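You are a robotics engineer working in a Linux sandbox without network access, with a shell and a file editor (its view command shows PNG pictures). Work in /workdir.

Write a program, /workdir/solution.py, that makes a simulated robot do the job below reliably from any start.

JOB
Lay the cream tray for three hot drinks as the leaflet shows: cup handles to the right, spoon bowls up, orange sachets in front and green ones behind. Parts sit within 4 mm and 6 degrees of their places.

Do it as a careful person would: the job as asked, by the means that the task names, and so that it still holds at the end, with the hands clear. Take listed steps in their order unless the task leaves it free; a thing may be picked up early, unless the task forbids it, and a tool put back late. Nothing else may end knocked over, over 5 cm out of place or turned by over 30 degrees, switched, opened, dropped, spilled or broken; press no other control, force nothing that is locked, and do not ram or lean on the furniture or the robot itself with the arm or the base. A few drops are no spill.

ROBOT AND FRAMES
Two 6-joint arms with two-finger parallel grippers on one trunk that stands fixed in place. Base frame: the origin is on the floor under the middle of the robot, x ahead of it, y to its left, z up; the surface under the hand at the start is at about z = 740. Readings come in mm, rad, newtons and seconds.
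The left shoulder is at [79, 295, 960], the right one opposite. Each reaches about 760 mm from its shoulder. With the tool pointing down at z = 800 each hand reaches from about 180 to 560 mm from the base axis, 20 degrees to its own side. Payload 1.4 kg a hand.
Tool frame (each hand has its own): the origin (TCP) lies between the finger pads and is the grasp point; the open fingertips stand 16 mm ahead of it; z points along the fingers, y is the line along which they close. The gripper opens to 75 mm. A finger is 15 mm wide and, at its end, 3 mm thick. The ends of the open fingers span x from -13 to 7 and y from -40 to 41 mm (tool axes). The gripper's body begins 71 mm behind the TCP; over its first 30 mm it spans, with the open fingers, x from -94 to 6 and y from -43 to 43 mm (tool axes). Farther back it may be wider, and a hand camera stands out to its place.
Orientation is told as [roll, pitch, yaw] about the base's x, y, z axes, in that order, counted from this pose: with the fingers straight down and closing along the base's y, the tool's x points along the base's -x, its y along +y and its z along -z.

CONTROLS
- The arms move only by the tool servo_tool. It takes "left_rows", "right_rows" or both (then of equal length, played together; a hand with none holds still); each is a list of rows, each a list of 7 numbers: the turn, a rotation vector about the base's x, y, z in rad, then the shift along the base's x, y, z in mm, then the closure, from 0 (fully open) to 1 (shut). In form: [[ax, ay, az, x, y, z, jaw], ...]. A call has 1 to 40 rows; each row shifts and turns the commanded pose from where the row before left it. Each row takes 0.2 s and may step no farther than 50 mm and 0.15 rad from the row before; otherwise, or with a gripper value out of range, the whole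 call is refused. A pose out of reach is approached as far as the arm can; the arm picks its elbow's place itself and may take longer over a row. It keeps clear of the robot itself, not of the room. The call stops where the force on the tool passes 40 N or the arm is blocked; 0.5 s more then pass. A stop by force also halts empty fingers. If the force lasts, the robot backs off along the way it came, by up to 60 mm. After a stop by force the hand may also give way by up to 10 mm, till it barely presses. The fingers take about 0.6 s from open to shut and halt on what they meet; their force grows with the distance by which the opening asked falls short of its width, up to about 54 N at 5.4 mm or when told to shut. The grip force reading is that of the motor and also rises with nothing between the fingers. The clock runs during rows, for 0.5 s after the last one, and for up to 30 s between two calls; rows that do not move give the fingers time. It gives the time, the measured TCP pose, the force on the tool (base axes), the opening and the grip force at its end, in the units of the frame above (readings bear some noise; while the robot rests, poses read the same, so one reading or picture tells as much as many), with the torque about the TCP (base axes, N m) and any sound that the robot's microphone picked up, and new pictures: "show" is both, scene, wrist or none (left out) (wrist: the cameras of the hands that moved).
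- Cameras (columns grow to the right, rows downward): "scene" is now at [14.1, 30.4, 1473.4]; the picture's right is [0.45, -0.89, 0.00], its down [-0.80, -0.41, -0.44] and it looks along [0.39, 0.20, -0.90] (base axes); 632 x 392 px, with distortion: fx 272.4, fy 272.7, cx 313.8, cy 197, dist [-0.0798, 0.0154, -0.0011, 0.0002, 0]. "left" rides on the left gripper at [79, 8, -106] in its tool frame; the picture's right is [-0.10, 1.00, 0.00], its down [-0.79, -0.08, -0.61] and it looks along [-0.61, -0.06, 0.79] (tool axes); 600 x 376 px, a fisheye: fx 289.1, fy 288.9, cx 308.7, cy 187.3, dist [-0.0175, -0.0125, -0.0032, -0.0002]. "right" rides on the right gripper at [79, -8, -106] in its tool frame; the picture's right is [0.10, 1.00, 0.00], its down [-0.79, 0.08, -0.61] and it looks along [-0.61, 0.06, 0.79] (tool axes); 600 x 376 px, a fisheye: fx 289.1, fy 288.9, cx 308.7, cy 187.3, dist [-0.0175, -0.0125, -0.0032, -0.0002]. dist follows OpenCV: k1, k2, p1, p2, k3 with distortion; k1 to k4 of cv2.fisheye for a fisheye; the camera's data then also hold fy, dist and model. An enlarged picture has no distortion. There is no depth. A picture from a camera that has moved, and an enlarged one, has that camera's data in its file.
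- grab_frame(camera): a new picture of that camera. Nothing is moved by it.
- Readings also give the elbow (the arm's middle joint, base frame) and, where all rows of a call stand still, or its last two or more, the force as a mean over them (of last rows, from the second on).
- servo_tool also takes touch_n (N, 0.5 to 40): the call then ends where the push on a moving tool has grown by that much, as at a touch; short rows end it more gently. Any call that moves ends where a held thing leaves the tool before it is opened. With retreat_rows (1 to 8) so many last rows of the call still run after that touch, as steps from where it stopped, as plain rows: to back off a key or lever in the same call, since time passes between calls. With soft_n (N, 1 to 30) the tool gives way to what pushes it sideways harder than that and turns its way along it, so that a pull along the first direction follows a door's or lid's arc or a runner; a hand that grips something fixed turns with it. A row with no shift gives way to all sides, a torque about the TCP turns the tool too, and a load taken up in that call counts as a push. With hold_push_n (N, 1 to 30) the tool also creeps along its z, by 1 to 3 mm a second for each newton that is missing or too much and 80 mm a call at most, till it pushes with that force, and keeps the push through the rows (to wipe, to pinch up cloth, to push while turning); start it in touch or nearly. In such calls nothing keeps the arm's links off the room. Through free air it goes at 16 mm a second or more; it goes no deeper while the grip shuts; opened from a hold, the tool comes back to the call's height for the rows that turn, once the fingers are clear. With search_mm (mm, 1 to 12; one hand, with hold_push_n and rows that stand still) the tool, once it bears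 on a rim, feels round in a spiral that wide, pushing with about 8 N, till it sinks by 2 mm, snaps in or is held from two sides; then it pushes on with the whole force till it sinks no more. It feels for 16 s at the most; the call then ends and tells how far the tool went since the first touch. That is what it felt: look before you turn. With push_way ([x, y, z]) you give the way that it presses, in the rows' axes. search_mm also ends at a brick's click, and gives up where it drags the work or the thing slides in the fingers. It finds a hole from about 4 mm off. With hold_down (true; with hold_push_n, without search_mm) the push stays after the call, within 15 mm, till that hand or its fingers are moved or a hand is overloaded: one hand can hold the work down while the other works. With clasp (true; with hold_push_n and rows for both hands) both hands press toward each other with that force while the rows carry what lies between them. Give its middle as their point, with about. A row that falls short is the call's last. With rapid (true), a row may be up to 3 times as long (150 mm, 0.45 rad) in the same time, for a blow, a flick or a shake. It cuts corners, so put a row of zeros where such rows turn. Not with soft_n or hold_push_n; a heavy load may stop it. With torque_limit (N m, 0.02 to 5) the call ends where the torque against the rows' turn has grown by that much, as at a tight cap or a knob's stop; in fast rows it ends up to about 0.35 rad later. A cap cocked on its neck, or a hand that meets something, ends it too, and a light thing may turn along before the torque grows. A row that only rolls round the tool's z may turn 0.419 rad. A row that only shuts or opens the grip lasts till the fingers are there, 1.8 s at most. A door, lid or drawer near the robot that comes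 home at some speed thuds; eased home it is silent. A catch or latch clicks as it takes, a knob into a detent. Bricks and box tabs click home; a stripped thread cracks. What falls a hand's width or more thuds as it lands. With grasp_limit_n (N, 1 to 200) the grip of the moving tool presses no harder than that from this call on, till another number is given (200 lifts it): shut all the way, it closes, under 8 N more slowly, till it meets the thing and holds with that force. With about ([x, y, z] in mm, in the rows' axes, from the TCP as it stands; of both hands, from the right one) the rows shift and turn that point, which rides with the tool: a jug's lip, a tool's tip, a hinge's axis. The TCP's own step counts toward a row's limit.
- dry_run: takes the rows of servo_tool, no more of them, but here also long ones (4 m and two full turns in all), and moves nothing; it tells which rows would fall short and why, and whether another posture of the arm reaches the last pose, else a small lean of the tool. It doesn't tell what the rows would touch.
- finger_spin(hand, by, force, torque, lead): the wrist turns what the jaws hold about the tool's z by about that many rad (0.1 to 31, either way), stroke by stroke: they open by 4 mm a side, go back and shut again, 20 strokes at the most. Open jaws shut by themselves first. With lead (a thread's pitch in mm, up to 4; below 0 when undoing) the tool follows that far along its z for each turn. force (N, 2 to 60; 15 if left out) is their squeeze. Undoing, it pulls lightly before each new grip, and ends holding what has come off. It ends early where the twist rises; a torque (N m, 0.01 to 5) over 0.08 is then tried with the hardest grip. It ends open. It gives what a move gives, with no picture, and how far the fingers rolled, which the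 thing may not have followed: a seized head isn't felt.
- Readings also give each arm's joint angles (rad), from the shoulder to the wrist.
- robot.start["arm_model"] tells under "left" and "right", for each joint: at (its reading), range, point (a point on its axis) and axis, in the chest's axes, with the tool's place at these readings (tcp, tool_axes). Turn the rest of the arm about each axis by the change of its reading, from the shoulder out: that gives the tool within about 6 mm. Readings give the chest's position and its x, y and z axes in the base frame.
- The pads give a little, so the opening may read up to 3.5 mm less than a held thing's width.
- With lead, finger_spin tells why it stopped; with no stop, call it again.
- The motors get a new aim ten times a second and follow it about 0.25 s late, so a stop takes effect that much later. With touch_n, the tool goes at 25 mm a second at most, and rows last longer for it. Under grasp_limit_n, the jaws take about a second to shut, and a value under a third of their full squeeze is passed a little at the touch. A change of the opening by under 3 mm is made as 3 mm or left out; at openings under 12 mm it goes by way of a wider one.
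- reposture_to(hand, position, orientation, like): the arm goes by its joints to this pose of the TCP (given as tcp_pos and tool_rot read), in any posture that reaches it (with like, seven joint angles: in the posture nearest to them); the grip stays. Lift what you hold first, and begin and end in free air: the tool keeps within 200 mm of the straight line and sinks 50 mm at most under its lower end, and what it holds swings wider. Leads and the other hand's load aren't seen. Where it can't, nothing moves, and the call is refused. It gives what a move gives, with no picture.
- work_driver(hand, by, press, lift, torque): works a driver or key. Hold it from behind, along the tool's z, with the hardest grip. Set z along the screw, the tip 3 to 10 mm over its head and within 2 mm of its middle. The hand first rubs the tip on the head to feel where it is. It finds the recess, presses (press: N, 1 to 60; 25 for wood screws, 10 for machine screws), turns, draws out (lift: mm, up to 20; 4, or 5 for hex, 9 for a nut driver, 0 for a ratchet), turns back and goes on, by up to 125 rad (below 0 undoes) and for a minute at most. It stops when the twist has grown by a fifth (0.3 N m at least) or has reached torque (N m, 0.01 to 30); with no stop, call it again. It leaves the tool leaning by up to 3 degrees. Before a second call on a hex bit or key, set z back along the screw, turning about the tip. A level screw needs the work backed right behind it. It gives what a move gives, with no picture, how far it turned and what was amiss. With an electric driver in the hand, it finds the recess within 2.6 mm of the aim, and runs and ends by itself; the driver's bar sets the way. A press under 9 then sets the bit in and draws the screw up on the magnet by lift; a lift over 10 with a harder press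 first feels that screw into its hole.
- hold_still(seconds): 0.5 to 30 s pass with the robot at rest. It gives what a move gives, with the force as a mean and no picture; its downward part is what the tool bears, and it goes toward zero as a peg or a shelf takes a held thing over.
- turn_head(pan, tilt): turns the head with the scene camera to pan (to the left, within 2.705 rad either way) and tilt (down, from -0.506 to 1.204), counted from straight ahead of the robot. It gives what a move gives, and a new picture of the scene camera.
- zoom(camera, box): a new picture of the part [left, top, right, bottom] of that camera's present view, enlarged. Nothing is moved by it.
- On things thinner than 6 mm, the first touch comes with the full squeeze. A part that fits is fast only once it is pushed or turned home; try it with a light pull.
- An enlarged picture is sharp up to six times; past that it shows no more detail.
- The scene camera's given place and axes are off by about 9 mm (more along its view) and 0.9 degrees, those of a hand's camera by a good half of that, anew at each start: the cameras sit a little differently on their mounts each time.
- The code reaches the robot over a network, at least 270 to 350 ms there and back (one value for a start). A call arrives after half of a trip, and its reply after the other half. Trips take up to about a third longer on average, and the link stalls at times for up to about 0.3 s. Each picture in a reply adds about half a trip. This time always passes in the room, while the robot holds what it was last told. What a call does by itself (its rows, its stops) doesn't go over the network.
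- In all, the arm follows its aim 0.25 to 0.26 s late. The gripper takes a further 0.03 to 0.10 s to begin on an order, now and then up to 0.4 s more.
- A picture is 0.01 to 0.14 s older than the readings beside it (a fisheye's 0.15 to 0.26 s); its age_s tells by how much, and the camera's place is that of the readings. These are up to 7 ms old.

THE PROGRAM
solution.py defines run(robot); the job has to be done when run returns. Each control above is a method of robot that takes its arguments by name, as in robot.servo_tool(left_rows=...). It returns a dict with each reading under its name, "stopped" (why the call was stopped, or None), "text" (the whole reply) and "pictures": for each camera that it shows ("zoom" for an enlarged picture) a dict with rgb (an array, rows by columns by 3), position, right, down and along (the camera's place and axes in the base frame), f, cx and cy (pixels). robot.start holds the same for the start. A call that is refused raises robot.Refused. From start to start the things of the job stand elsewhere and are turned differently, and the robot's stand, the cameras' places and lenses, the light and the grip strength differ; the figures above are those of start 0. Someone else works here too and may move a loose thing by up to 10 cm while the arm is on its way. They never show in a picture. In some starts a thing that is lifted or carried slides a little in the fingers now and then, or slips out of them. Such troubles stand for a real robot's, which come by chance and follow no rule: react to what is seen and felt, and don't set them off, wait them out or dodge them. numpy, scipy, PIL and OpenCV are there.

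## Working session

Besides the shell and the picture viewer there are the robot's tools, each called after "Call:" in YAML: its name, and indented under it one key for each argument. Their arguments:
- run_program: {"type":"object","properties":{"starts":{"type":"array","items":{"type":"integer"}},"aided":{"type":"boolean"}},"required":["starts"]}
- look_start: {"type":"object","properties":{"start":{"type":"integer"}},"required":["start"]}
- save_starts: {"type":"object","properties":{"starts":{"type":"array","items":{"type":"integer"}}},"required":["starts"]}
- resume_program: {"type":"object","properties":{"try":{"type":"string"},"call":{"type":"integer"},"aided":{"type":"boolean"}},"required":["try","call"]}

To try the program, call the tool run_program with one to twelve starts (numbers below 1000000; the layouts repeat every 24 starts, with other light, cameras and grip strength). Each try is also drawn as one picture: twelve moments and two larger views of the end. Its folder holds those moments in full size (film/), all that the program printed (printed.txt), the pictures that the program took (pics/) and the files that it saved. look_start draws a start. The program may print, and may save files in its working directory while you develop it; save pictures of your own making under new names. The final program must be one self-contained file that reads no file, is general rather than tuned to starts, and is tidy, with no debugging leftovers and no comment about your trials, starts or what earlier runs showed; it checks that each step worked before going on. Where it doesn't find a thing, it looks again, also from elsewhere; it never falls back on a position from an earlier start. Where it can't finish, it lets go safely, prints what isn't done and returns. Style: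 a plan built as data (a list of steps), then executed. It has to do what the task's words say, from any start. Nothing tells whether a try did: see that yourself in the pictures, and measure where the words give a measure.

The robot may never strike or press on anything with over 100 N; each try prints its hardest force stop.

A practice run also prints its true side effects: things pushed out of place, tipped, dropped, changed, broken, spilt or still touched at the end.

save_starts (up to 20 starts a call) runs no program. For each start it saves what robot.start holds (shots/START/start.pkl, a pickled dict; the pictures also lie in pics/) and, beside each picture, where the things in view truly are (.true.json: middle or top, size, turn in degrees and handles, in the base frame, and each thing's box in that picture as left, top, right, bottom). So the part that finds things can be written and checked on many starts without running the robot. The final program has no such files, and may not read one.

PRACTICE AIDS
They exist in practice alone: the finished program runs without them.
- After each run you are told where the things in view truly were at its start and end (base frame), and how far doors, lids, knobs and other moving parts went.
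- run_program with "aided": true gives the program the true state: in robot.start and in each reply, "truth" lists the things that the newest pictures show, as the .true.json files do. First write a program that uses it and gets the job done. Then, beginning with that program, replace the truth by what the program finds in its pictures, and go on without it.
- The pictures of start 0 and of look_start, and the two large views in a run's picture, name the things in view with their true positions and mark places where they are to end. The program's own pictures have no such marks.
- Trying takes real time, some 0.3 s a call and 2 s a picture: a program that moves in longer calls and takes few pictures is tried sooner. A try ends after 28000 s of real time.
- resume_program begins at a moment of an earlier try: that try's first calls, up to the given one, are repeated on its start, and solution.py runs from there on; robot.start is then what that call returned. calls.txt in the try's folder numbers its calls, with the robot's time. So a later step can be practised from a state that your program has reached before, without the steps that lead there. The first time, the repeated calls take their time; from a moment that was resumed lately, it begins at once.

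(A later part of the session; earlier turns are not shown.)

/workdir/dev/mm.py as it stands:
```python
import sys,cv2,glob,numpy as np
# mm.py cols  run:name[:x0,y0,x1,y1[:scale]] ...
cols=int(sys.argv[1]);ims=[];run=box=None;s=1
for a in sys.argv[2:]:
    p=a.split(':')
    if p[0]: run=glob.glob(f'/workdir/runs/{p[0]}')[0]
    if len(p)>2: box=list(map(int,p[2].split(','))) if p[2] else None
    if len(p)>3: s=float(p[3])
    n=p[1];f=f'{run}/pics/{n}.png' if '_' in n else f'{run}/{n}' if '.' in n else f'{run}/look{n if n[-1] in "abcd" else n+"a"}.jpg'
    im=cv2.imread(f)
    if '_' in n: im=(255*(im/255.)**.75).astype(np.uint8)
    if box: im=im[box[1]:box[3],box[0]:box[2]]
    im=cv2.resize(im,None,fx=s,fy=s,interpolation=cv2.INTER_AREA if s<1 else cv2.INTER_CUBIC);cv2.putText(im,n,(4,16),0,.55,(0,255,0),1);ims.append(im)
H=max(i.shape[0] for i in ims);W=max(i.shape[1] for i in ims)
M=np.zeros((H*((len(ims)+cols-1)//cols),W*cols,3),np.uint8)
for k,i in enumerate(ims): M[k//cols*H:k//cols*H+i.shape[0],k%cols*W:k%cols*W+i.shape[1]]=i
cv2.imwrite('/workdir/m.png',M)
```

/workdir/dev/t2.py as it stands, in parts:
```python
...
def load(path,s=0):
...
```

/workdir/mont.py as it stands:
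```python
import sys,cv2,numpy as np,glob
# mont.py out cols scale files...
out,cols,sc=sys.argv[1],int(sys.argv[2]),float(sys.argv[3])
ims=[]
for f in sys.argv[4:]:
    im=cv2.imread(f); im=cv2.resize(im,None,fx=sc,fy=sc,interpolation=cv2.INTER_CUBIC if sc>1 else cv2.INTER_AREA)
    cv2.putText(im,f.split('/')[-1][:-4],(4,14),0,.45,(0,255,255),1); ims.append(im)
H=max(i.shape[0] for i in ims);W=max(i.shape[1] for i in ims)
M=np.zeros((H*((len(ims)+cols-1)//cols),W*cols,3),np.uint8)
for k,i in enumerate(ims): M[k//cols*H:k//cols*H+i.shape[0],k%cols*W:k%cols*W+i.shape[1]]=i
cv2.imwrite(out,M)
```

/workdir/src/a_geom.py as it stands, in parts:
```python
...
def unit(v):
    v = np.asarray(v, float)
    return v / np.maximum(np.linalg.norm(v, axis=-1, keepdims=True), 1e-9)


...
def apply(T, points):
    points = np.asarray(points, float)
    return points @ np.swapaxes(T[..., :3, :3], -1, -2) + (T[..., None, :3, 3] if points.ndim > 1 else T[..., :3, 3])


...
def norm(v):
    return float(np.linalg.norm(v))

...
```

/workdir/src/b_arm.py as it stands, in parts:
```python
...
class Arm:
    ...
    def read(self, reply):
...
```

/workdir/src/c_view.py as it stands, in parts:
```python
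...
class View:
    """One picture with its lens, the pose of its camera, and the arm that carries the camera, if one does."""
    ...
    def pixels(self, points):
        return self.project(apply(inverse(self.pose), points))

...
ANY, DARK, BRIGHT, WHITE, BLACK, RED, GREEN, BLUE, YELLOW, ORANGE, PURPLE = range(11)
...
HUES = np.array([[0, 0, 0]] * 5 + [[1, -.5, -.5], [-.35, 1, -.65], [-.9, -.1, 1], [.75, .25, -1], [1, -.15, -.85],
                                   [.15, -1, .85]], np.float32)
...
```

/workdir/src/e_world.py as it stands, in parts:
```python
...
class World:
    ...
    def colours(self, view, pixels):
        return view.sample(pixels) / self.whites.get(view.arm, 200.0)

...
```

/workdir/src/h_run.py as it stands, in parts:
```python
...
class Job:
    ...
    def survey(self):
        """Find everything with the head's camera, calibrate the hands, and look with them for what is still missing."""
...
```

```bash
cd /workdir; cat > dev/t18.py <<'E'
exec(open('/workdir/dev/t2.py').read().split("if __na"+"me__")[0])
import json
from PIL import Image
def picture(path):
    d=json.load(open(path[:-4]+'.json'));d['rgb']=np.array(Image.open(path).convert('RGB'));return d
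def zoom_of(W,path): return View(picture(path),W.scene.pose)
if __name__=='__main__':
    W=load('029_start43/survey.pkl');print(W.whites)
    f=sorted(glob.glob('/workdir/runs/029_start43/pics/*_zoom.png'));f=[x for x in f if 404<int(x.split('/')[-1][:3])<410];print(f)
    v=zoom_of(W,f[0])
    for y,x,c in ((56,72.3,PURPLE),(-14,72.3,PURPLE),(56,99.3,GREEN),(-14,45.3,ORANGE)):
        P=apply(W.tray.pose,np.array([(x-3-2*(y>0),y+d,4.6+78) for d in np.linspace(-24,24,9)]));rgb=W.colours(v,v.pixels(P))
        light=rgb.mean(-1);ch=(rgb-light[:,None])/(3*light[:,None]+.15);print((100*np.median(rgb,0)).round(),np.median(np.linalg.norm(ch,axis=1)).round(3),np.median(unit(ch)@unit(HUES[c])).round(2))
E
python3 dev/t18.py; grep -h "^purple\|^green\|^orange" runs/029*/log.txt | sort | uniq -c
```

```text
{None: array([254.64, 259.85, 284.09])}
[]Traceback (most recent call last):
  File "/workdir/dev/t18.py", line 10, in <module>
    v=zoom_of(W,f[0])
                ~^^^
IndexError: list index out of range
```

```bash
cd /workdir; ls runs/029_start43/pics | grep zoom.png | sed -n 60,110p | tr '\n' ' '; sed -n 400,412p runs/029_start43/calls.txt | cut -c1-150
```

```text
397_zoom.png 419_zoom.png 425_zoom.png 450_zoom.png 453_zoom.png 454_zoom.png 455_zoom.png 456_zoom.png 457_zoom.png 458_zoom.png 459_zoom.png 460_zoom.png 461_zoom.png 462_zoom.png 463_zoom.png 464_zoom.png 465_zoom.png 466_zoom.png 467_zoom.png 468_zoom.png 469_zoom.png 470_zoom.png 472_zoom.png 473_zoom.png 474_zoom.png 475_zoom.png 476_zoom.png 477_zoom.png 478_zoom.png 479_zoom.png 480_zoom.png 481_zoom.png 482_zoom.png 483_zoom.png 484_zoom.png 485_zoom.png 486_zoom.png 487_zoom.png 488_zoom.png 489_zoom.png 490_zoom.png 491_zoom.png 492_zoom.png 493_zoom.png 512_zoom.png 534_zoom.png 535_zoom.png 536_zoom.png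 537_zoom.png 538_zoom.png 539_zoom.png 400 725.2 s servo_tool
401 726.8 s servo_tool
402 727.1 s zoom
403 728.2 s servo_tool
404 736.9 s servo_tool
405 737.2 s zoom
406 737.7 s zoom
407 738.1 s zoom
408 739.3 s zoom
409 739.8 s zoom
410 740.3 s zoom
411 741.2 s zoom
412 742.1 s zoom
```

```bash
cd /workdir; sed -i 's/404<int(x.split(.\/.)\[-1\]\[:3\])<410/452<int(x.split("\/")[-1][:3])<457/' dev/t18.py; python3 dev/t18.py; python3 mont.py m.png 3 0.8 runs/029_start43/pics/45[345]_zoom.png
```

```text
{None: array([254.64, 259.85, 284.09])}
['/workdir/runs/029_start43/pics/453_zoom.png', '/workdir/runs/029_start43/pics/454_zoom.png', '/workdir/runs/029_start43/pics/455_zoom.png', '/workdir/runs/029_start43/pics/456_zoom.png']
[31. 23. 30.] 0.063 0.84
[19. 13. 22.] 0.098 0.99
[12. 21. 13.] 0.112 0.96
[66. 39. 17.] 0.258 1.0
```

View /workdir/m.png

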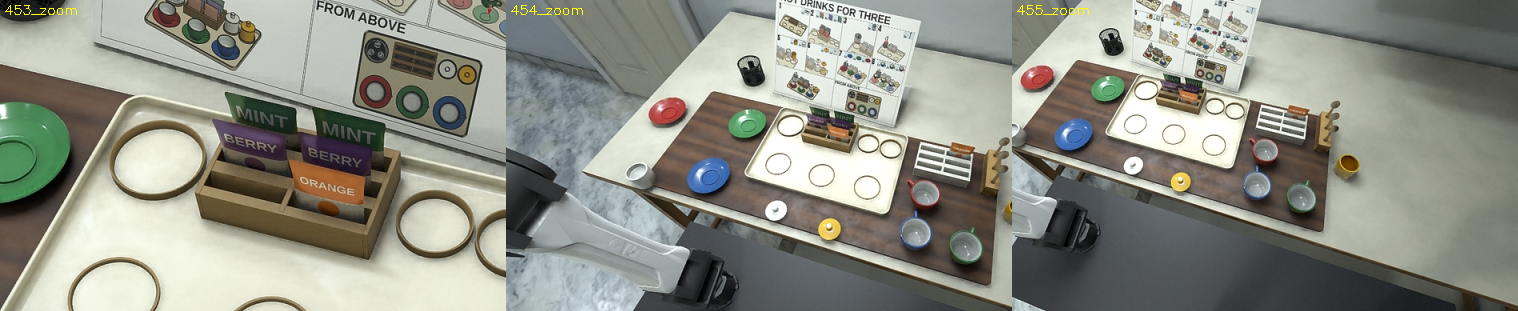

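```bash
cd /workdir; python3 -c "
import pickle,glob,numpy as np
for f in sorted(glob.glob('runs/02[49]*/survey.pkl')):
    w=pickle.load(open(f,'rb'))['whites'];print(f[5:16],*[f'{k}:{(v*[1,.98,.88]).round().astype(int)}' for k,v in w.items()])" | head -24; for s in 70 60 45 37 31 58; do echo == $s; grep -nE "^(TROUBLE|MOVED|FOUND|  SOUND)" runs/029_start$s/log.txt | cut -c1-230; done
```

```text
024_start25 None:[255 254 222] left:[194 183 155] right:[180 166 139]
024_start28 None:[202 197 175] left:[186 184 160] right:[167 167 146]
024_start37 None:[246 237 207] left:[223 218 188] right:[203 194 166]
024_start42 None:[220 221 199] left:[226 219 187] right:[213 200 170]
024_start43 None:[255 255 250] left:[240 234 212] right:[234 236 215]
024_start50 None:[202 185 165] left:[175 169 150] right:[176 176 160]
024_start53 None:[214 205 183] left:[197 191 165] right:[190 177 152]
024_start56 None:[228 222 196] left:[196 190 162] right:[206 198 169]
024_start58 None:[246 238 226] left:[224 219 204] right:[229 223 199]
024_start60 None:[228 219 189] left:[219 206 171] right:[209 197 163]
024_start65 None:[213 211 194] left:[222 225 204] right:[195 193 172]
024_start70 None:[213 202 177] left:[200 185 157] right:[202 190 163]
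029_start25 None:[255 254 222] left:[195 183 156] right:[195 180 150]
029_start28 None:[202 197 175] left:[186 184 160] right:[167 167 146]
029_start31 None:[208 204 181] left:[196 192 164] right:[224 216 184]
029_start37 None:[246 237 207] left:[241 235 203] right:[219 209 179]
029_start39 None:[214 202 183] left:[207 199 175] right:[187 175 154]
029_start42 None:[220 221 199] left:[221 215 183] right:[209 197 168]
029_start43 None:[255 255 250] left:[244 238 215] right:[234 236 216]
029_start45 None:[237 229 217] left:[221 219 204] right:[226 229 212]
029_start53 None:[214 206 184] left:[197 191 165] right:[189 177 152]
029_start58 None:[246 238 226] left:[225 220 204] right:[231 225 201]
029_start60 None:[228 219 190] left:[210 198 164] right:[204 192 160]
029_start70 None:[213 202 177] left:[200 185 156] right:[202 190 163]
== 70
223:TROUBLE Trouble('the holder is not where it should be') call 570 carry_out:2317 pick:1995 approach:1968 watch:1957
225:MOVED holder 0.04
227:FOUND holder True [684.9 528.3 742.1] 0.0 [608.3 540.6 747.5]
321:TROUBLE Trouble("the left arm stopped: row 1 (row 1: the arm can't take that pose from this posture; short by 0.0 mm and 0.07 rad)") call 853 carry_out:2319 put:2082 release:2101 open_to:383 play_rows:332
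771:TROUBLE Trouble('the spoon does not go down into its place') call 1943 carry_out:2319 put:2081
791:TROUBLE again Trouble('the spoon does not go down into its place') call 2022 attempt:2334 put:2081
844:TROUBLE again Trouble('there is no way to bring the spoon to its place') call 2196 attempt:2334 carry_out:2312 next_move:2306
847:TROUBLE again Trouble('there is no way to bring the spoon to its place') call 2198 attempt:2334 carry_out:2312 next_move:2306
850:TROUBLE again Trouble('there is no way to bring the spoon to its place') call 2200 attempt:2334 carry_out:2312 next_move:2306
853:TROUBLE again Trouble('there is no way to bring the spoon to its place') call 2202 attempt:2334 carry_out:2312 next_move:2306
== 60
238:TROUBLE Trouble('the holder is not where it should be') call 648 carry_out:2319 put:2072 line_up:2053 watch:2046 watch:1957
244:TROUBLE again Trouble('the holder is not where it should be') call 666 attempt:2334 put:2072 line_up:2053 watch:2046 watch:1957
431:TROUBLE again Trouble('there is no way to bring the holder to its place') call 1220 attempt:2334 carry_out:2312 next_move:2306
434:TROUBLE again Trouble('there is no way to bring the holder to its place') call 1222 attempt:2334 carry_out:2312 next_move:2306
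== 45
182:TROUBLE Trouble('the holder slipped from the left hand') call 444 carry_out:2317 pick:2001 creep:373 follow:350 play_rows:328 check_grip:314
185:FOUND holder True [730.7 609.2 742.1] 0.0 [721.9 604.2 748.0]
398:TROUBLE again Trouble('there is no way to bring the holder to its place') call 962 attempt:2334 carry_out:2312 next_move:2306
401:TROUBLE again Trouble('there is no way to bring the holder to its place') call 964 attempt:2334 carry_out:2312 next_move:2306
477:TROUBLE Trouble('the yellow jar does not go down into its place') call 1155 carry_out:2319 put:2081
497:TROUBLE again Trouble('the yellow jar does not go down into its place') call 1211 attempt:2334 put:2081
== 37
586:MOVED green cup 0.0
588:FOUND green cup True [ 385.0 -268.3  747.4] 0.0 [ 298.4 -258.3  748.2]
== 31
395:TROUBLE Trouble('the white jar is not where it should be') call 997 carry_out:2317 pick:1995 approach:1975 watch:1957
397:MOVED white jar 0.11
399:FOUND white jar True [305.7 724.3 745.8] 0.0 [238.4 695.8 744.2]
474:TROUBLE Trouble('the yellow lid is not where it should be') call 1162 carry_out:2317 pick:1995 approach:1975 watch:1957
479:TROUBLE Trouble("the left arm stopped: row 2 (row 2: the arm would meet the robot's body; short by 4.0 mm and 0.0 rad)") call 1176 carry_out:2317 pick:1995 approach:1969 step:363 follow:350 play_rows:332
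== 58
```

```bash
cd /workdir; python3 -c "
import numpy as np;np.set_printoptions(precision=3,suppress=True,linewidth=200)
F=np.load('runs/029_start70/forces.npy');print(F[(F[:,0]>845)&(F[:,0]<856)][:,[0,2,3,5,6,7,8,9,10,11]])
F=np.load('runs/029_start31/forces.npy');print(F[(F[:,0]>1171)&(F[:,0]<1178)][:,[0,2,3,5,6,7,8,9,10,11]])"; sed -n 228,250p runs/029_start60/log.txt | cut -c1-200; echo; sed -n 455,500p runs/029_start45/log.txt | cut -c1-160; sed -n 468,482p runs/029_start31/log.txt | cut -c1-200
```

```text
[[846.     -0.15    0.36    2.335  -0.709   0.888  -0.246  -2.1     0.2     4.6  ]
 [847.     -0.152   0.36    2.344  -0.726   0.887  -0.246  -1.9     0.8     3.1  ]
 [848.     -0.154   0.361   2.353  -0.742   0.883  -0.246   0.4     0.1     3.8  ]
 [849.     -0.155   0.363   2.361  -0.763   0.88   -0.246  -0.1    -0.1     4.5  ]
 [850.     -0.157   0.363   2.368  -0.777   0.878  -0.246   0.     -0.6     3.7  ]
 [851.     -0.159   0.375   2.381  -0.819   0.869  -0.246  -1.1    -0.5     5.3  ]
 [852.     -0.159   0.375   2.381  -0.819   0.869  -0.246  -0.3     0.7     6.2  ]
 [853.     -0.159   0.372   2.381  -0.82    0.864  -0.246  -0.6     0.4    -0.5  ]
 [854.     -0.159   0.372   2.381  -0.82    0.864  -0.246   0.4     0.3     0.6  ]
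 [855.     -0.188   0.387   2.44   -0.871   0.845  -0.251   1.7     0.1    -1.5  ]]
[[1173.       0.932    0.202    2.295    0.752    1.635   -0.171    0.1     -0.1     -0.5  ]
 [1175.       0.932    0.201    2.299    0.75     1.635   -0.173    0.5     -1.7     -0.9  ]
 [1176.       0.929    0.202    2.299    0.742    1.635   -0.175   -1.2      1.2      1.4  ]
 [1177.       0.929    0.202    2.299    0.74     1.635   -0.175   -0.4      0.4      0.2  ]]
L095! c622 cam[-0.0 -0.0 -0.0 0.0 -0.0 0.0] hhol 0.46/101 [-0.5 -0.0 -1.0 0.3 0.6 -0.3] tray 0.00/0
  put cost 2.24 [2.2]
L096 c625 cam[-0.1 0.4 0.1 0.1 -0.0 0.0] hhol 0.75/116 [-0.5 0.2 -2.8 0.5 0.2 0.1] tray 0.89/286
  lower 35.0 [ 4.1  4.2  1.5 -0.0 -1.3  1.0] [ 0.2 -0.5  0.9]
L097! c631 cam[0.1 -0.1 -0.6 0.1 0.1 0.0] hhol 0.42/118 [5.4 0.0 -0.7 -0.3 -2.2 4.1] tray 0.96/267
  lower 13.2 [ 5.2 -0.6  5.3 -3.8 -1.8  2.3] [ 0.1 -0.2  0.3]
  at rim [ 0.3 -0.3  0.7 -0.9  0.5 -0.6]
L098! c640 cam[-0.1 0.2 -0.4 0.1 0.0 -0.0] hhol 0.71/93 [-5.4 0.3 0.6 0.2 2.0 -3.8] tray 0.79/67
  lower 0 [-1.4 -1.1 -6.1  2.3  1.6 -2.9] [-1.4  0.1 -0.4]
L099! c648 cam[-0.1 0.1 -0.3 0.1 0.0 -0.0] hhol 0.39/114 [0.7 0.0 0.6 -0.0 0.2 0.2] tray 0.91/291
TROUBLE Trouble('the holder is not where it should be') call 648 carry_out:2319 put:2072 line_up:2053 watch:2046 watch:1957
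doubts rsau 0.00/0 gsau 0.00/0
  put cost 2.17 [2.2]
L100 c660 cam[-0.3 0.7 -0.2 0.1 0.0 -0.0] hhol 0.74/116 [0.1 0.1 -0.1 -0.0 -0.0 0.1] tray 0.96/270
  lower 35.0 [ 2.9 -0.4 -0.1 -0.2 -1.0  0.3] [0.5 0.4 0.2]
L101! c666 cam[0.1 0.0 -0.0 0.1 0.0 0.0] hhol 0.39/114 [-0.2 0.1 -0.2 -0.0 -0.0 -0.0] tray 0.91/292
TROUBLE again Trouble('the holder is not where it should be') call 666 attempt:2334 put:2072 line_up:2053 watch:2046 watch:1957
  put cost 2.7 [2.7]
L102 c676 cam[-0.9 0.5 -0.2 0.0 0.0 0.0] hhol 0.75/233 [-0.2 0.1 0.1 0.1 -0.0 0.1] tray 0.00/0
  lower 35.0 [ 3.9  3.2  1.7  0.5 -0.9 -0.4] [-3.6 -3.0 -0.8]
L103! c682 cam[0.2 -0.2 -0.1 -0.0 0.0 -0.0] hhol 0.64/233 [0.3 -0.1 0.4 0.2 -0.2 0.1] tray 0.00/0
  lower 7.0 [-1.1  0.1 -2.1 -0.3  0.4  0.3] [ 0.3 -0.1 -0.6]
  at rim [-0.1 -0.0  0.8 -0.4  0.4  0.4]

L177! c1092 cam[0.4 -0.2 -0.2 0.0 0.0 -0.0] yjar 0.58/118 [-0.5 0.2 0.3 -0.0 0.0 0.0] tray 0.00/0
  at [-0.3  0.2  1.4  0.2  0.1 -0.2] [-1.4 -0.4  1.4]
  width 53.2
L178! c1100 cam[0.0 0.0 0.0 0.0 0.0 -0.0] yjar 0.54/112 [-0.8 -0.0 -2.1 0.1 -2.4 -0.3] tray 0.00/0
  put cost 1.88 [1.9]
L179! c1103 cam[-0.4 0.7 0.1 0.0 -0.1 0.1] yjar 0.56/120 [-0.8 0.1 -2.1 0.2 -2.7 -0.4] tray 0.95/404
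  lower 35.0 [ 4.8  3.9  2.6  1.3 -0.2 -1.1] [-1.4 -3.2 -0.8]
L180! c1109 cam[1.0 -0.4 -0.8 -0.1 0.0 -0.0] yjar 0.54/115 [-0.6 -0.1 0.1 0.3 -0.4 -0.4] tray 0.90/431
  lower 9.1 [-2.3 -0.2 -0.1 -0.3  0.6 -0.0] [-1.2  0.3 -0.6]
  at rim [-0.2 -0.4  1.5 -0.4  0.7  0.1]
L181! c1118 cam[0.6 -0.4 -0.0 0.0 -0.0 -0.1] yjar 0.57/97 [-0.3 0.6 -0.4 0.4 -1.6 -0.8] tray 0.57/193
  lower 0 [-1.4 -1.4 -2.2 -1.5  2.3 -0.0] [0.3 0.0 1.4]
L182! c1126 cam[0.5 -0.2 -0.1 -0.1 0.0 0.0] yjar 0.49/124 [0.1 0.1 0.0 0.0 -0.2 -0.0] tray 0.91/411
  lower 9.1 [ 0.3  1.5  1.5  1.5 -1.8  0.2] [-1.4 -3.0  0.3]
  at rim [ 0.0  0.9  0.5  0.3 -1.0  0.2]
L183! c1136 cam[0.5 -0.0 0.4 0.0 0.0 -0.0] yjar 0.55/110 [-2.6 0.3 0.4 1.4 -3.0 -2.3] tray 0.86/192
  lower 0 [-4.6 -4.4 -4.0 -1.5  3.0 -0.3] [-2.3 -4.2  1.4]
L184! c1144 cam[-0.1 -0.2 -0.4 -0.1 -0.0 0.0] yjar 0.48/125 [0.9 0.2 -0.1 -0.5 0.6 0.8] tray 0.90/407
  lower 9.1 [ 2.6  3.4  3.7  0.9 -1.7  0.4] [-1.5 -2.2 -1.7]
  at rim [-0.8 -1.5  0.0 -0.4 -1.2  0.4]
L185! c1153 cam[-0.0 0.4 1.0 0.1 -0.1 0.0] yjar 0.55/111 [0.5 0.3 -0.1 -0.3 0.5 0.5] tray 0.90/192
  lower 0 [-0.3 -2.6 -4.0 -0.9 -1.6  0.5] [-1.2  0.5  4.6]
TROUBLE Trouble('the yellow jar does not go down into its place') call 1155 carry_out:2319 put:2081
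doubts rcup 0.00/0 gcup 0.00/0 gsac 0.44/11 psac 0.00/0 osac 0.00/0 gsac 0.00/0 psac 0.00/0 osac 0.00/0 wjar 0.24/10
  put cost 1.74 [1.7]
L186! c1167 cam[1.4 -0.8 -0.9 -0.0 -0.0 -0.1] yjar 0.55/128 [1.4 0.0 -0.6 -0.4 0.6 0.6] tray 0.96/395
  lower 35.0 [ 3.2  6.0  1.2  1.0 -1.5  0.4] [-1.4 -2.5 -1.4]
L187! c1173 cam[-0.2 0.0 0.1 -0.0 -0.0 0.0] yjar 0.63/123 [0.7 -0.0 -1.7 0.4 -1.5 -0.7] tray 0.92/406
  lower 9.1 [-0.6  0.8 -1.7 -1.0  1.6 -0.5] [-0.5 -1.4 -0.5]
  at rim [-0.3  0.4  0.6 -1.1  1.6 -0.5]
L188 c1178 cam[0.5 -0.1 0.5 0.0 -0.0 -0.0] yjar 0.65/113 [0.2 0.1 -0.1 -0.1 0.0 0.2] tray 0.84/192
  lower 0 [-1.5 -2.4 -3.3 -1.8  1.8 -0.4] [-1.2 -1.4  2.9]
L189 c1186 cam[-0.0 0.2 -0.3 -0.0 -0.0 0.0] yjar 0.75/129 [-0.1 0.1 -0.0 0.1 0.2 -0.1] tray 0.92/399
  lower 9.1 [ 1.0  2.1  1.3  1.3  0.1 -0.0] [-1.5 -1.8  0.0]
  at rim [-0.2  0.2 -1.1  1.1  0.3  0.1]
L190 c1192 cam[0.0 0.1 0.9 0.0 -0.0 -0.0] yjar 0.68/113 [-0.2 0.0 -0.0 0.2 -0.1 -0.3] tray 0.89/188
  lower 0 [-1.2 -1.8 -4.6  0.8  0.8 -0.1] [-1.9 -3.3  5.2]
L191 c1200 cam[0.2 -0.2 -0.9 -0.0 0.0 0.0] yjar 0.69/131 [0.1 -0.0 -0.1 0.1 -0.1 -0.2] tray 0.93/401
  lower 9.1 [ 0.6  1.5 -2.7  0.2 -0.3  0.0] [-0.6 -0.1 -0.1]
  at rim [-0.6 -1.5 -0.6 -0.1 -0.2  0.1]
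L192 c1209 cam[0.5 -0.1 0.6 0.0 -0.0 -0.0] yjar 0.72/112 [0.1 0.0 0.4 -0.5 0.1 0.7] tray 0.90/191
  lower 0 [-1.3 -3.3 -4.2 -1.3 -0.6  0.2] [-0.5 -1.7  5.0]
TROUBLE again Trouble('the yellow jar does not go down into its place') call 1211 attempt:2334 put:2081
  put cost 2.43 [2.4]
L193! c1221 cam[0.2 -0.3 0.2 -0.0 -0.0 0.0] yjar 0.60/145 [0.3 -0.0 0.1 -0.3 -0.1 0.5] tray 0.00/0
  lower 35.0 [ 5.9  1.8 -2.0  0.5 -0.9  0.6] [-0.6 -0.1  0.1]
===== yellow lid 1 call 1151 clock 2082.1 cpu 134
route yellow lid 0.2 left True False
L184 c1154 cam[0.6 -0.1 -0.5 -0.1 0.1 -0.0] ylid 0.77/92 [-0.9 -0.7 3.4 -0.1 0.0 0.0] tray 0.91/242
L185 c1156 cam[0.1 0.4 0.0 -0.0 0.0 0.1] ylid 0.68/44 [-0.1 -0.3 0.2 -0.0 0.0 0.0] tray 0.88/201
  approach [-0.5  0.2  0.9 -0.1  0.3  0.0]
L186! c1162 cam[-0.1 0.0 -0.0 -0.0 0.0 -0.0] ylid 0.31/29 [-0.0 -0.0 0.0 -0.0 0.0 0.0] tray 0.91/163
TROUBLE Trouble('the yellow lid is not where it should be') call 1162 carry_out:2317 pick:1995 approach:1975 watch:1957
doubts wjar 0.10/6
===== yellow lid 2 call 1172 clock 2121.6 cpu 136
route yellow lid 0.2 left True False
L187 c1175 cam[0.2 -0.7 -0.4 -0.1 0.1 -0.1] ylid 0.91/77 [-0.2 0.2 0.2 0.0 0.0 -0.0] tray 0.89/255
TROUBLE Trouble("the left arm stopped: row 2 (row 2: the arm would meet the robot's body; short by 4.0 mm and 0.0 rad)") call 1176 carry_out:2317 pick:1995 approach:1969 step:363 follow:350 play_rows:
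doubts wjar 0.10/6
===== yellow lid 3 call 1186 clock 2151.3 cpu 137
route yellow lid 0.7 left True False
```

```bash
cd /workdir; python3 dev/mm.py 3 029_start60:096a :099a :099b:150,150,750,750 029_start45:179a :185a :192a
```

```text
(no output)
```

View /workdir/m.png

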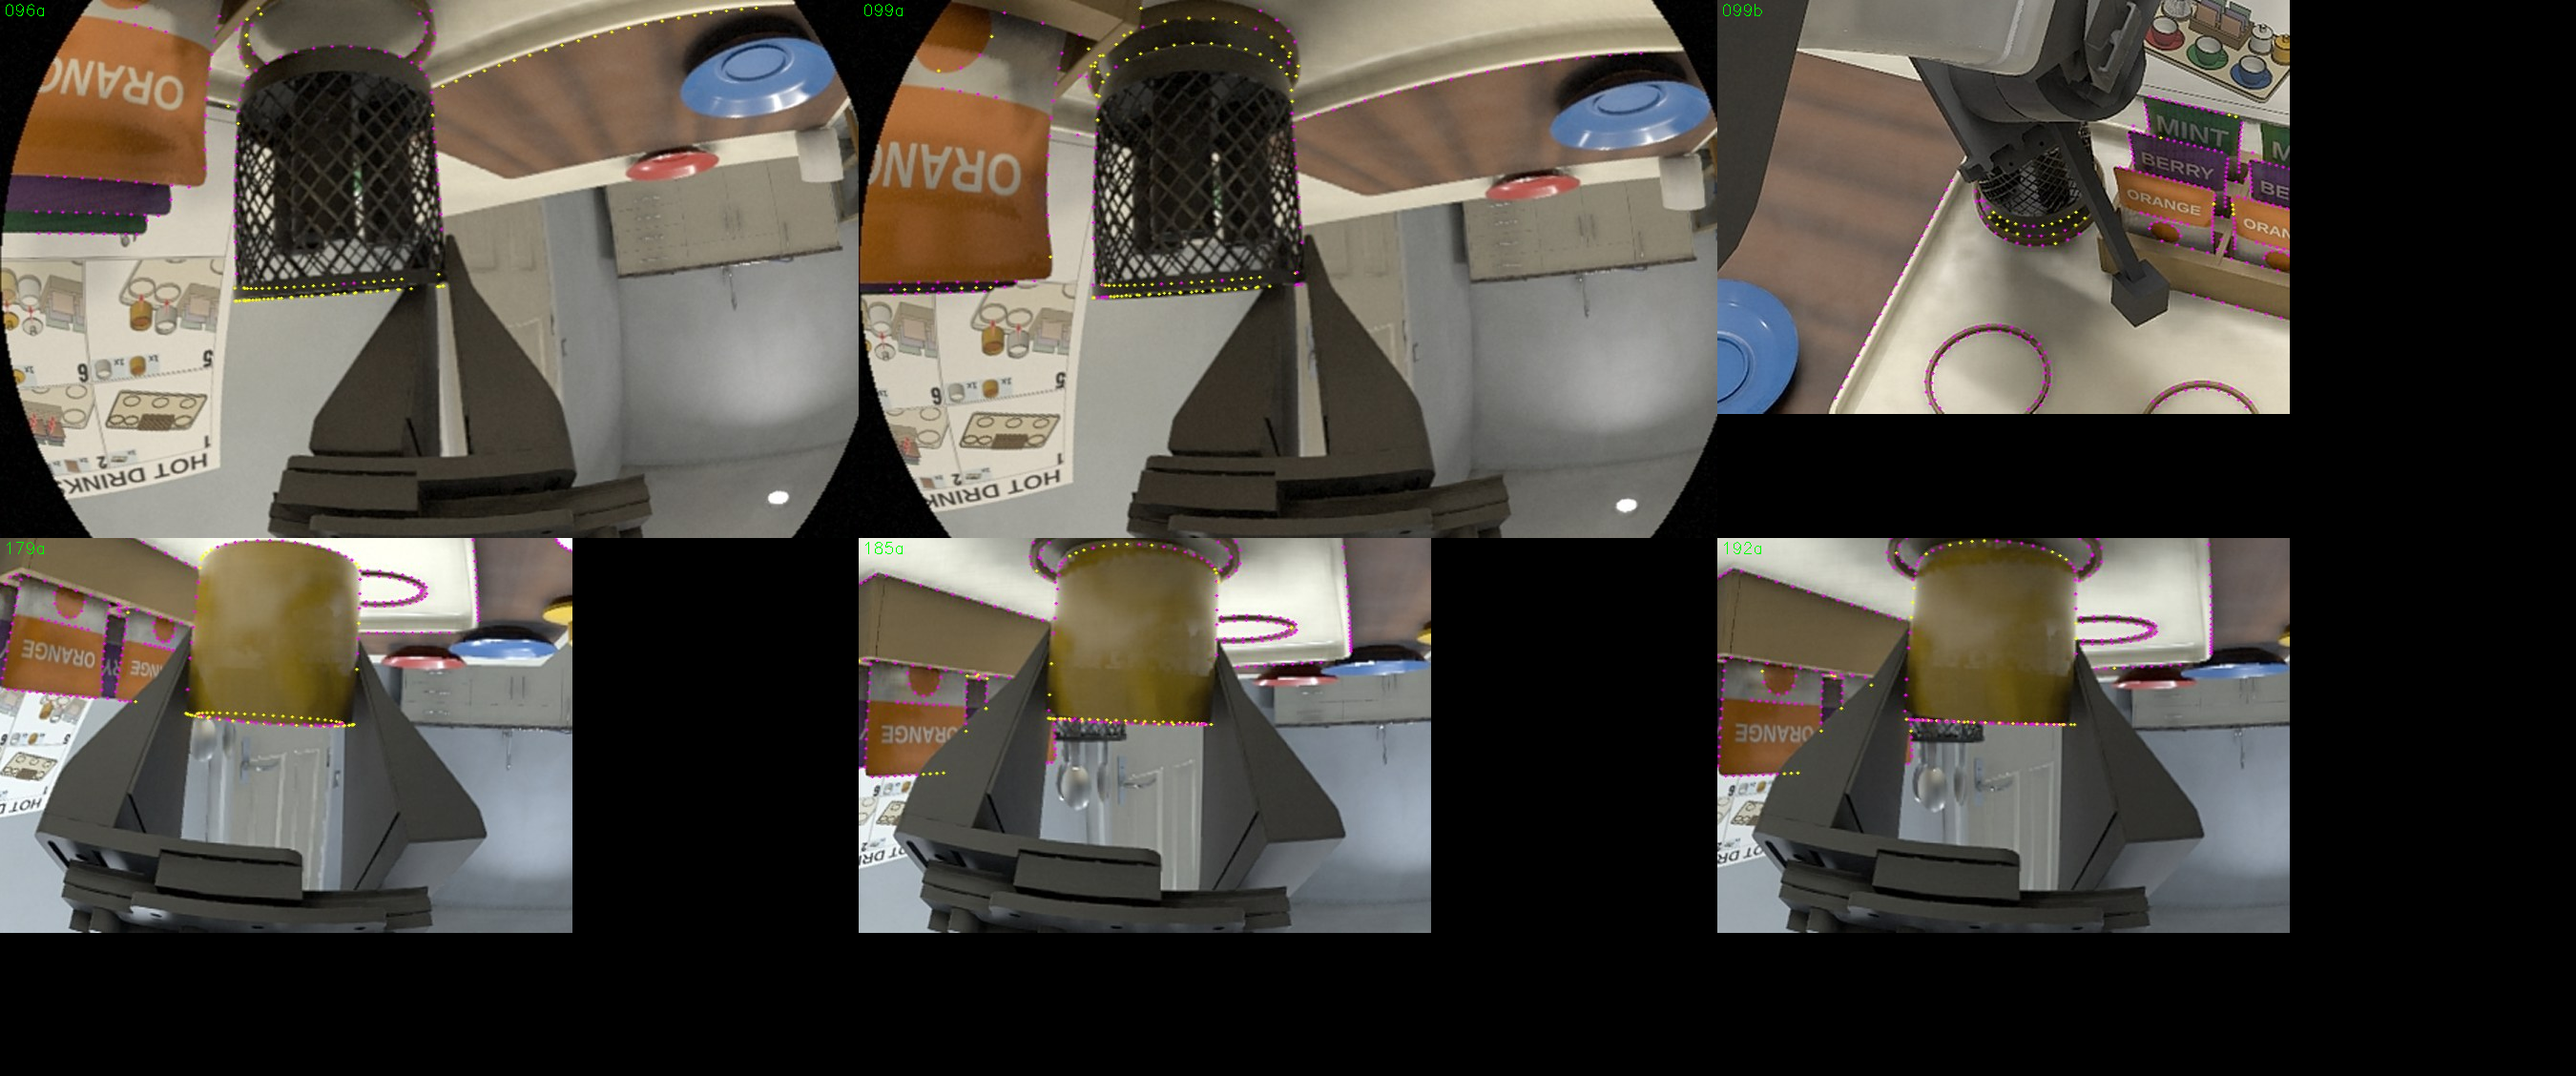

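```bash
cd /workdir; grep -nE "^(measure|placed).*(jar|lid)" runs/029_start45/log.txt | cut -c1-140; grep -hE "^placed.*jar" runs/029_*/log.txt | awk '{printf "%s%s ",substr($2,1,1),$4}'; echo; grep -hE "^measure.*jar" runs/029_*/log.txt | awk '{printf "%s(%.1f,%.1f,%s) ",substr($3,1,1),$9-75.3,$10+($3=="white"?92.15:158.15),$13}'; python3 dev/mm.py 4 029_start45:192b:250,250,650,650 :185b:250,250,650,650 029_start31:186a:200,0,700,400 :185a:200,0,700,400
```

```text
447:placed white jar 1.0/0.0 mine 74.3 -92.1 29.9 15.0 0.0 
448:measure L174 white jar 0.99/91 #0 0.99 mine 73.5 -92.5 29.8 15.0 0.0 
518:placed yellow jar 3.9/0.1 mine 288.7 -442.2 17.5 -0.1 0.0 
519:measure L201 yellow jar 0.88/120 #0 0.88 mine 286.4 -441.8 17.4 -0.1 0.0 
540:placed yellow jar 0.9/0.0 mine -61.1 0.6 29.9 14.9 0.0 
541:measure L210 yellow jar 0.98/91 #0 0.98 mine -61.8 -0.1 29.8 14.9 0.0 
562:placed yellow jar 1.1/0.0 mine 75.3 -157.0 29.9 -165.0 0.0 
563:measure L219 yellow jar 0.97/92 #0 0.97 mine 74.8 -156.8 29.8 -165.0 0.0 
584:placed white lid 0.4/0.0 mine 74.1 -92.8 63.4 60.0 0.0 
585:measure L228 white jar 0.70/7 #0 0.70 mine 73.9 -92.5 29.3 15.0 0.0 
586:measure L228 white lid 0.94/64 #0 0.94 mine 73.7 -93.0 63.3 60.0 0.0 
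607:placed yellow lid 0.5/0.0 mine 75.7 -156.7 63.4 75.0 0.0 
608:measure L237 yellow jar 0.30/6 #0 0.30 mine 75.2 -156.9 29.3 -165.0 0.0 
609:measure L237 yellow lid 0.92/64 #0 0.92 mine 75.4 -156.9 63.3 75.0 0.0 
756:measure L299 white jar 0.80/9 #0 0.80 mine 74.0 -92.5 29.2 15.0 0.0 
757:measure L299 white lid 0.98/64 #0 0.98 mine 74.1 -92.9 63.2 60.0 0.0 
758:measure L300 yellow jar 0.50/6 #0 0.50 mine 75.4 -156.9 29.1 -165.0 0.0 
759:measure L300 yellow lid 0.94/64 #0 0.94 mine 75.7 -156.9 63.2 75.0 0.0 
w0.3/0.0 y0.8/0.0 w1.2/0.0 y0.6/0.0 w1.1/0.0 y1.1/0.0 w1.0/0.0 y1.0/0.0 w0.7/0.0 y1.2/0.0 w1.0/0.0 y0.6/0.0 w1.0/0.0 y3.9/0.1 y0.9/0.0 y1.1/0.0 w1.1/0.0 y1.3/0.0 w1.6/0.0 y0.7/0.0 w0.3/0.0 w1.1/0.0 y0.9/0.0 w1.2/0.0 y0.8/0.0 
w(-0.2,0.2,0.0) y(-0.7,-1.2,0.0) w(0.3,-0.0,0.0) y(-0.3,-1.2,0.0) w(2.9,0.7,0.0) y(2.3,-0.4,0.0) w(-1.1,1.1,0.0) y(-0.7,-0.8,0.0) w(-0.9,0.9,0.0) y(-0.2,-1.0,0.0) w(-0.8,1.0,0.0) y(2.2,-1.2,0.0) w(-1.4,0.7,0.0) y(-0.7,0.8,0.0) w(1.1,2.2,0.0) y(2.0,2.0,0.0) w(1.4,2.1,0.0) y(2.0,2.0,0.0) w(-2.0,0.2,0.0) y(-1.0,-1.0,0.0) w(-1.8,0.1,0.0) y(-0.7,-1.2,0.0) w(1.0,0.8,0.0) y(-0.3,-1.2,0.0) w(0.0,-0.2,0.0) y(-1.7,0.6,0.0) w(2.8,1.0,0.0) y(1.3,1.1,0.0) w(2.8,1.0,0.0) y(1.4,1.0,0.0) w(-0.5,0.8,0.0) y(-0.4,0.8,0.0) w(2.4,0.5,0.0) y(0.0,1.0,0.0) w(2.4,0.5,0.0) y(0.1,1.0,0.0) w(-1.8,-0.3,0.0) y(211.1,-283.6,0.0) y(-137.1,158.1,0.0) y(-0.5,1.3,0.0) w(-1.4,-0.3,0.0) y(-0.1,1.2,0.0) w(-1.3,-0.3,0.0) y(0.1,1.2,0.0) w(-1.1,0.9,0.0) y(-1.6,-1.4,0.0) w(-0.6,0.9,0.0) y(-0.9,-1.2,0.0) w(1.6,2.2,0.0) y(-0.8,-1.3,0.0) w(1.0,0.5,0.0) y(-1.7,-0.0,0.0) w(1.6,0.4,0.0) y(-1.2,-0.0,0.0) w(4.2,0.4,0.0) y(-1.0,0.1,0.0) w(0.3,0.1,0.0) y(-1.2,-0.0,0.0) w(0.3,0.1,0.0) y(-1.0,-0.3,0.0) w(-0.3,0.9,0.0) y(-1.2,-1.0,0.0) w(0.1,0.9,0.0) y(2.3,-1.5,0.0) w(0.3,0.8,0.0) y(2.3,-1.8,0.0) w(-1.5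,1.2,0.0) y(-1.6,0.1,0.0) w(-0.9,1.2,0.0) y(1.3,0.2,0.0) w(-0.7,1.2,0.0) y(1.4,0.2,0.0) w(-0.7,1.2,0.0) y(1.4,0.2,0.0) [ WARN:0@0.008] global loadsave.cpp:275 findDecoder imread_('/workdir/runs/029_start45/look192b.jpg'): can't open/read file: check file path/integrity
Traceback (most recent call last):
  File "/workdir/dev/mm.py", line 12, in <module>
    if box: im=im[box[1]:box[3],box[0]:box[2]]
               ~~^^^^^^^^^^^^^^^^^^^^^^^^^^^^^
TypeError: 'NoneType' object is not subscriptable
```

View /workdir/m.png

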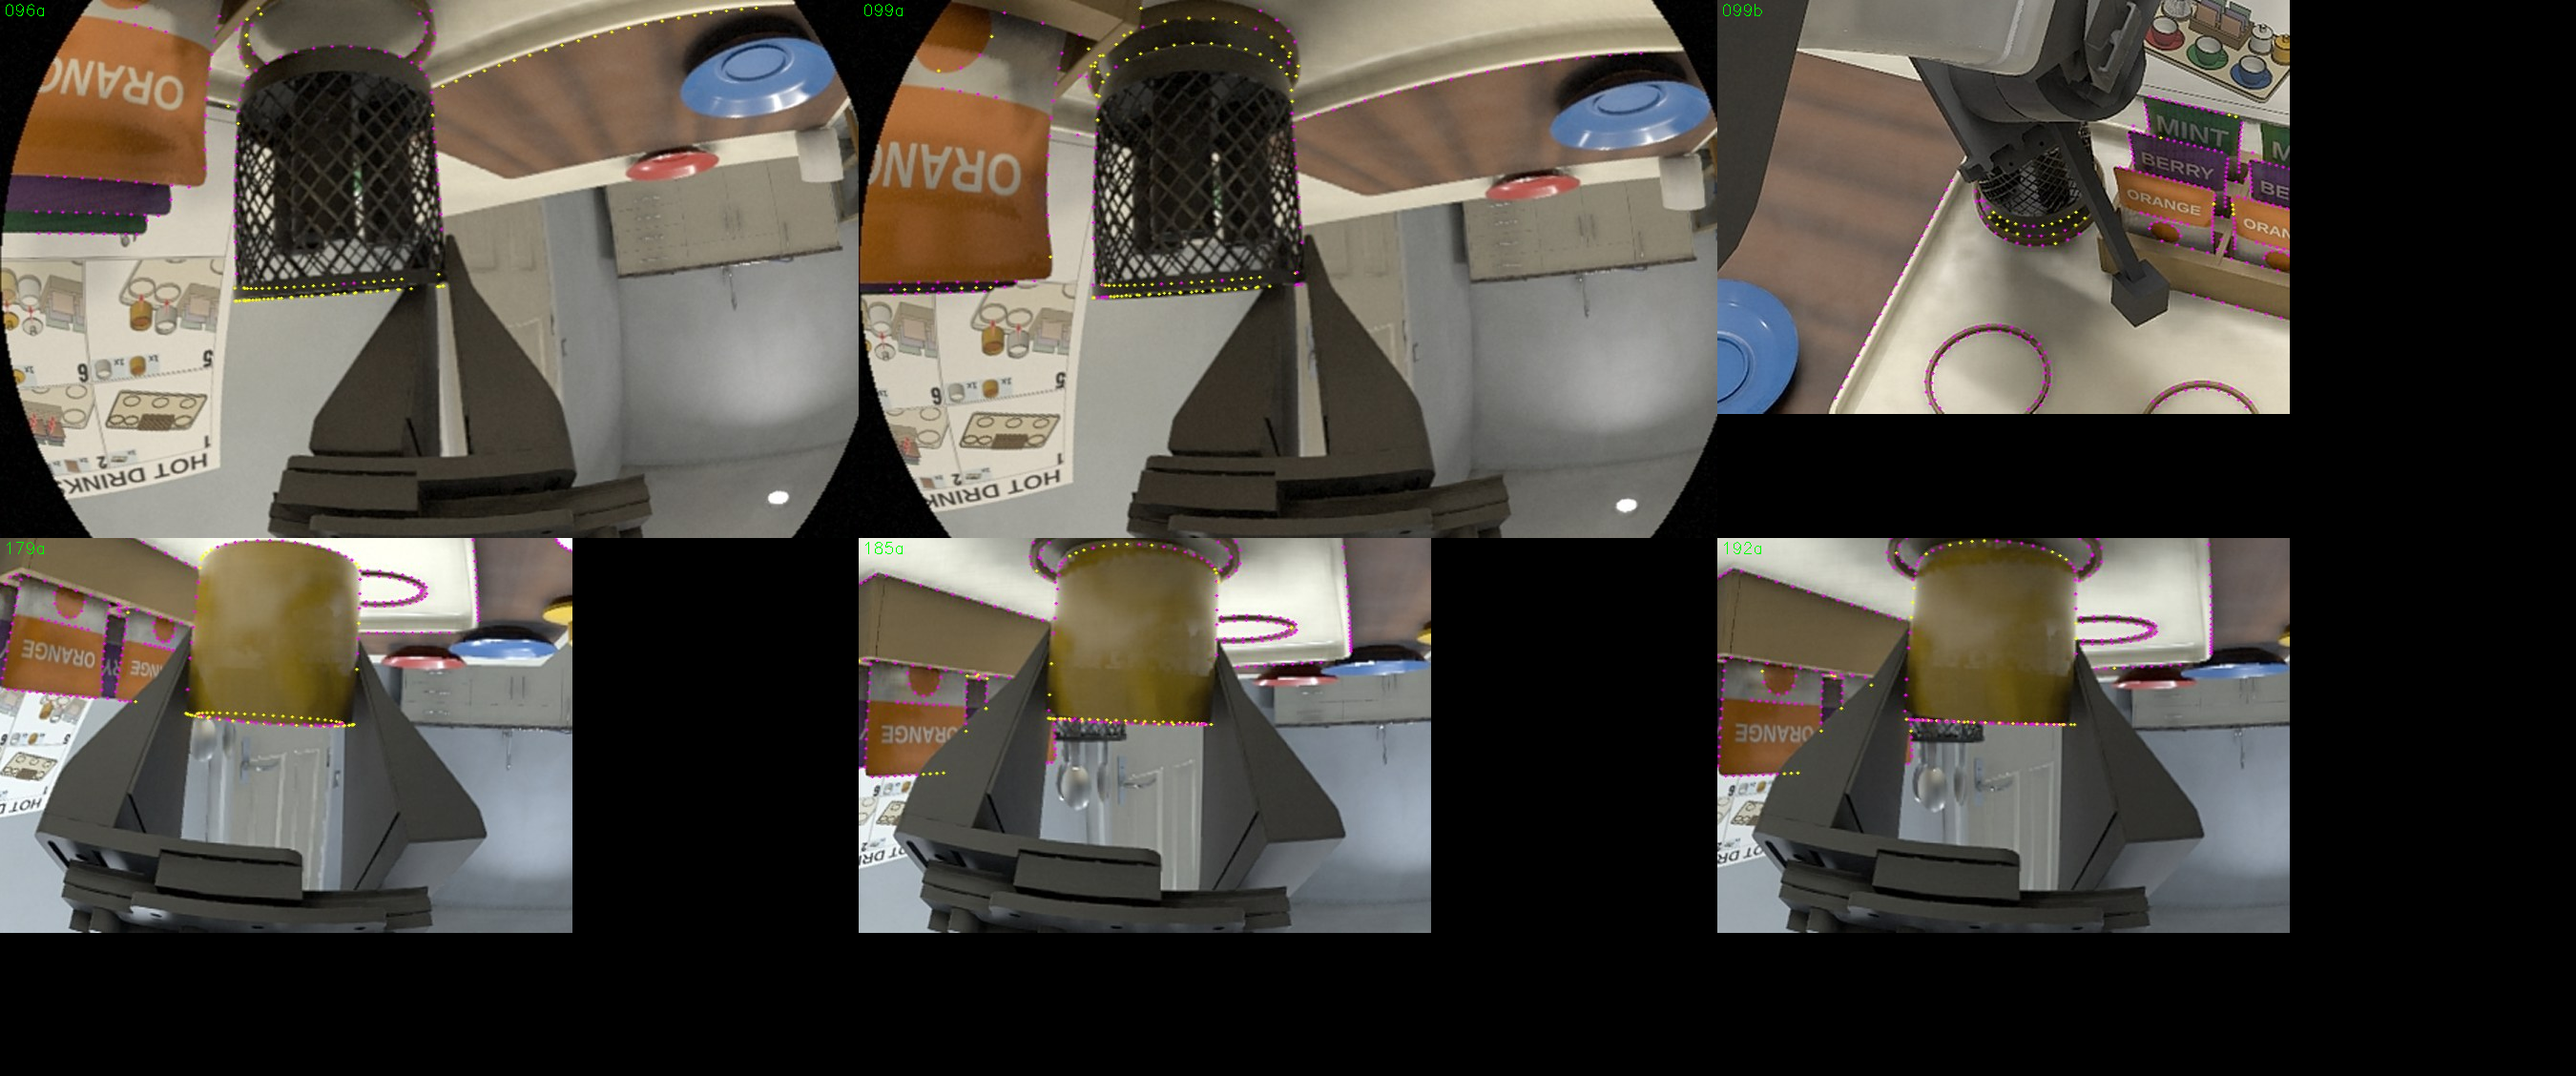

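```bash
cd /workdir; cat dev/mm.py; grep -E "^measure.*jar" runs/029_*/log.txt | awk '$9-75.3>2.2 && $9<90 {print substr($1,6,11),$2,$3,$5,$9,$10,$11}'
```

```text
import sys,cv2,glob,numpy as np
# mm.py cols  run:name[:x0,y0,x1,y1[:scale]] ...
cols=int(sys.argv[1]);ims=[];run=box=None;s=1
for a in sys.argv[2:]:
    p=a.split(':')
    if p[0]: run=glob.glob(f'/workdir/runs/{p[0]}')[0]
    if len(p)>2: box=list(map(int,p[2].split(','))) if p[2] else None
    if len(p)>3: s=float(p[3])
    n=p[1];f=f'{run}/pics/{n}.png' if '_' in n else f'{run}/{n}' if '.' in n else f'{run}/look{n if n[-1] in "abcd" else n+"a"}.jpg'
    im=cv2.imread(f)
    if '_' in n: im=(255*(im/255.)**.75).astype(np.uint8)
    if box: im=im[box[1]:box[3],box[0]:box[2]]
    im=cv2.resize(im,None,fx=s,fy=s,interpolation=cv2.INTER_AREA if s<1 else cv2.INTER_CUBIC);cv2.putText(im,n,(4,16),0,.55,(0,255,0),1);ims.append(im)
H=max(i.shape[0] for i in ims);W=max(i.shape[1] for i in ims)
M=np.zeros((H*((len(ims)+cols-1)//cols),W*cols,3),np.uint8)
for k,i in enumerate(ims): M[k//cols*H:k//cols*H+i.shape[0],k%cols*W:k%cols*W+i.shape[1]]=i
cv2.imwrite('/workdir/m.png',M)
029_start25 L263 white 1.00/21 78.2 -91.5 29.2
029_start25 L264 yellow 0.89/19 77.6 -158.6 29.5
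029_start28 L275 yellow 0.89/19 77.5 -159.3 29.5
029_start39 L172 white 1.00/20 78.1 -91.2 29.4
029_start39 L244 white 0.60/6 78.1 -91.2 29.2
029_start42 L201 white 0.91/22 77.7 -91.7 29.6
029_start42 L272 white 0.50/6 77.7 -91.7 29.6
029_start58 L255 white 1.00/23 79.5 -91.8 29.3
029_start60 L265 yellow 1.00/21 77.6 -159.7 29.6
029_start60 L347 yellow 0.40/6 77.6 -160.0 29.6
```

```bash
cd /workdir; sed -i "s#^cv2.imwrite.*#f=min(1,1500/M.shape[1]);cv2.imwrite('/workdir/m.png',cv2.resize(M,None,fx=f,fy=f,interpolation=cv2.INTER_AREA))#" dev/mm.py; python3 dev/mm.py 4 029_start58:255a:290,290,610,610 029_start39:172a 029_start31:186a:250,0,650,320 :185a
```

```text
(no output)
```

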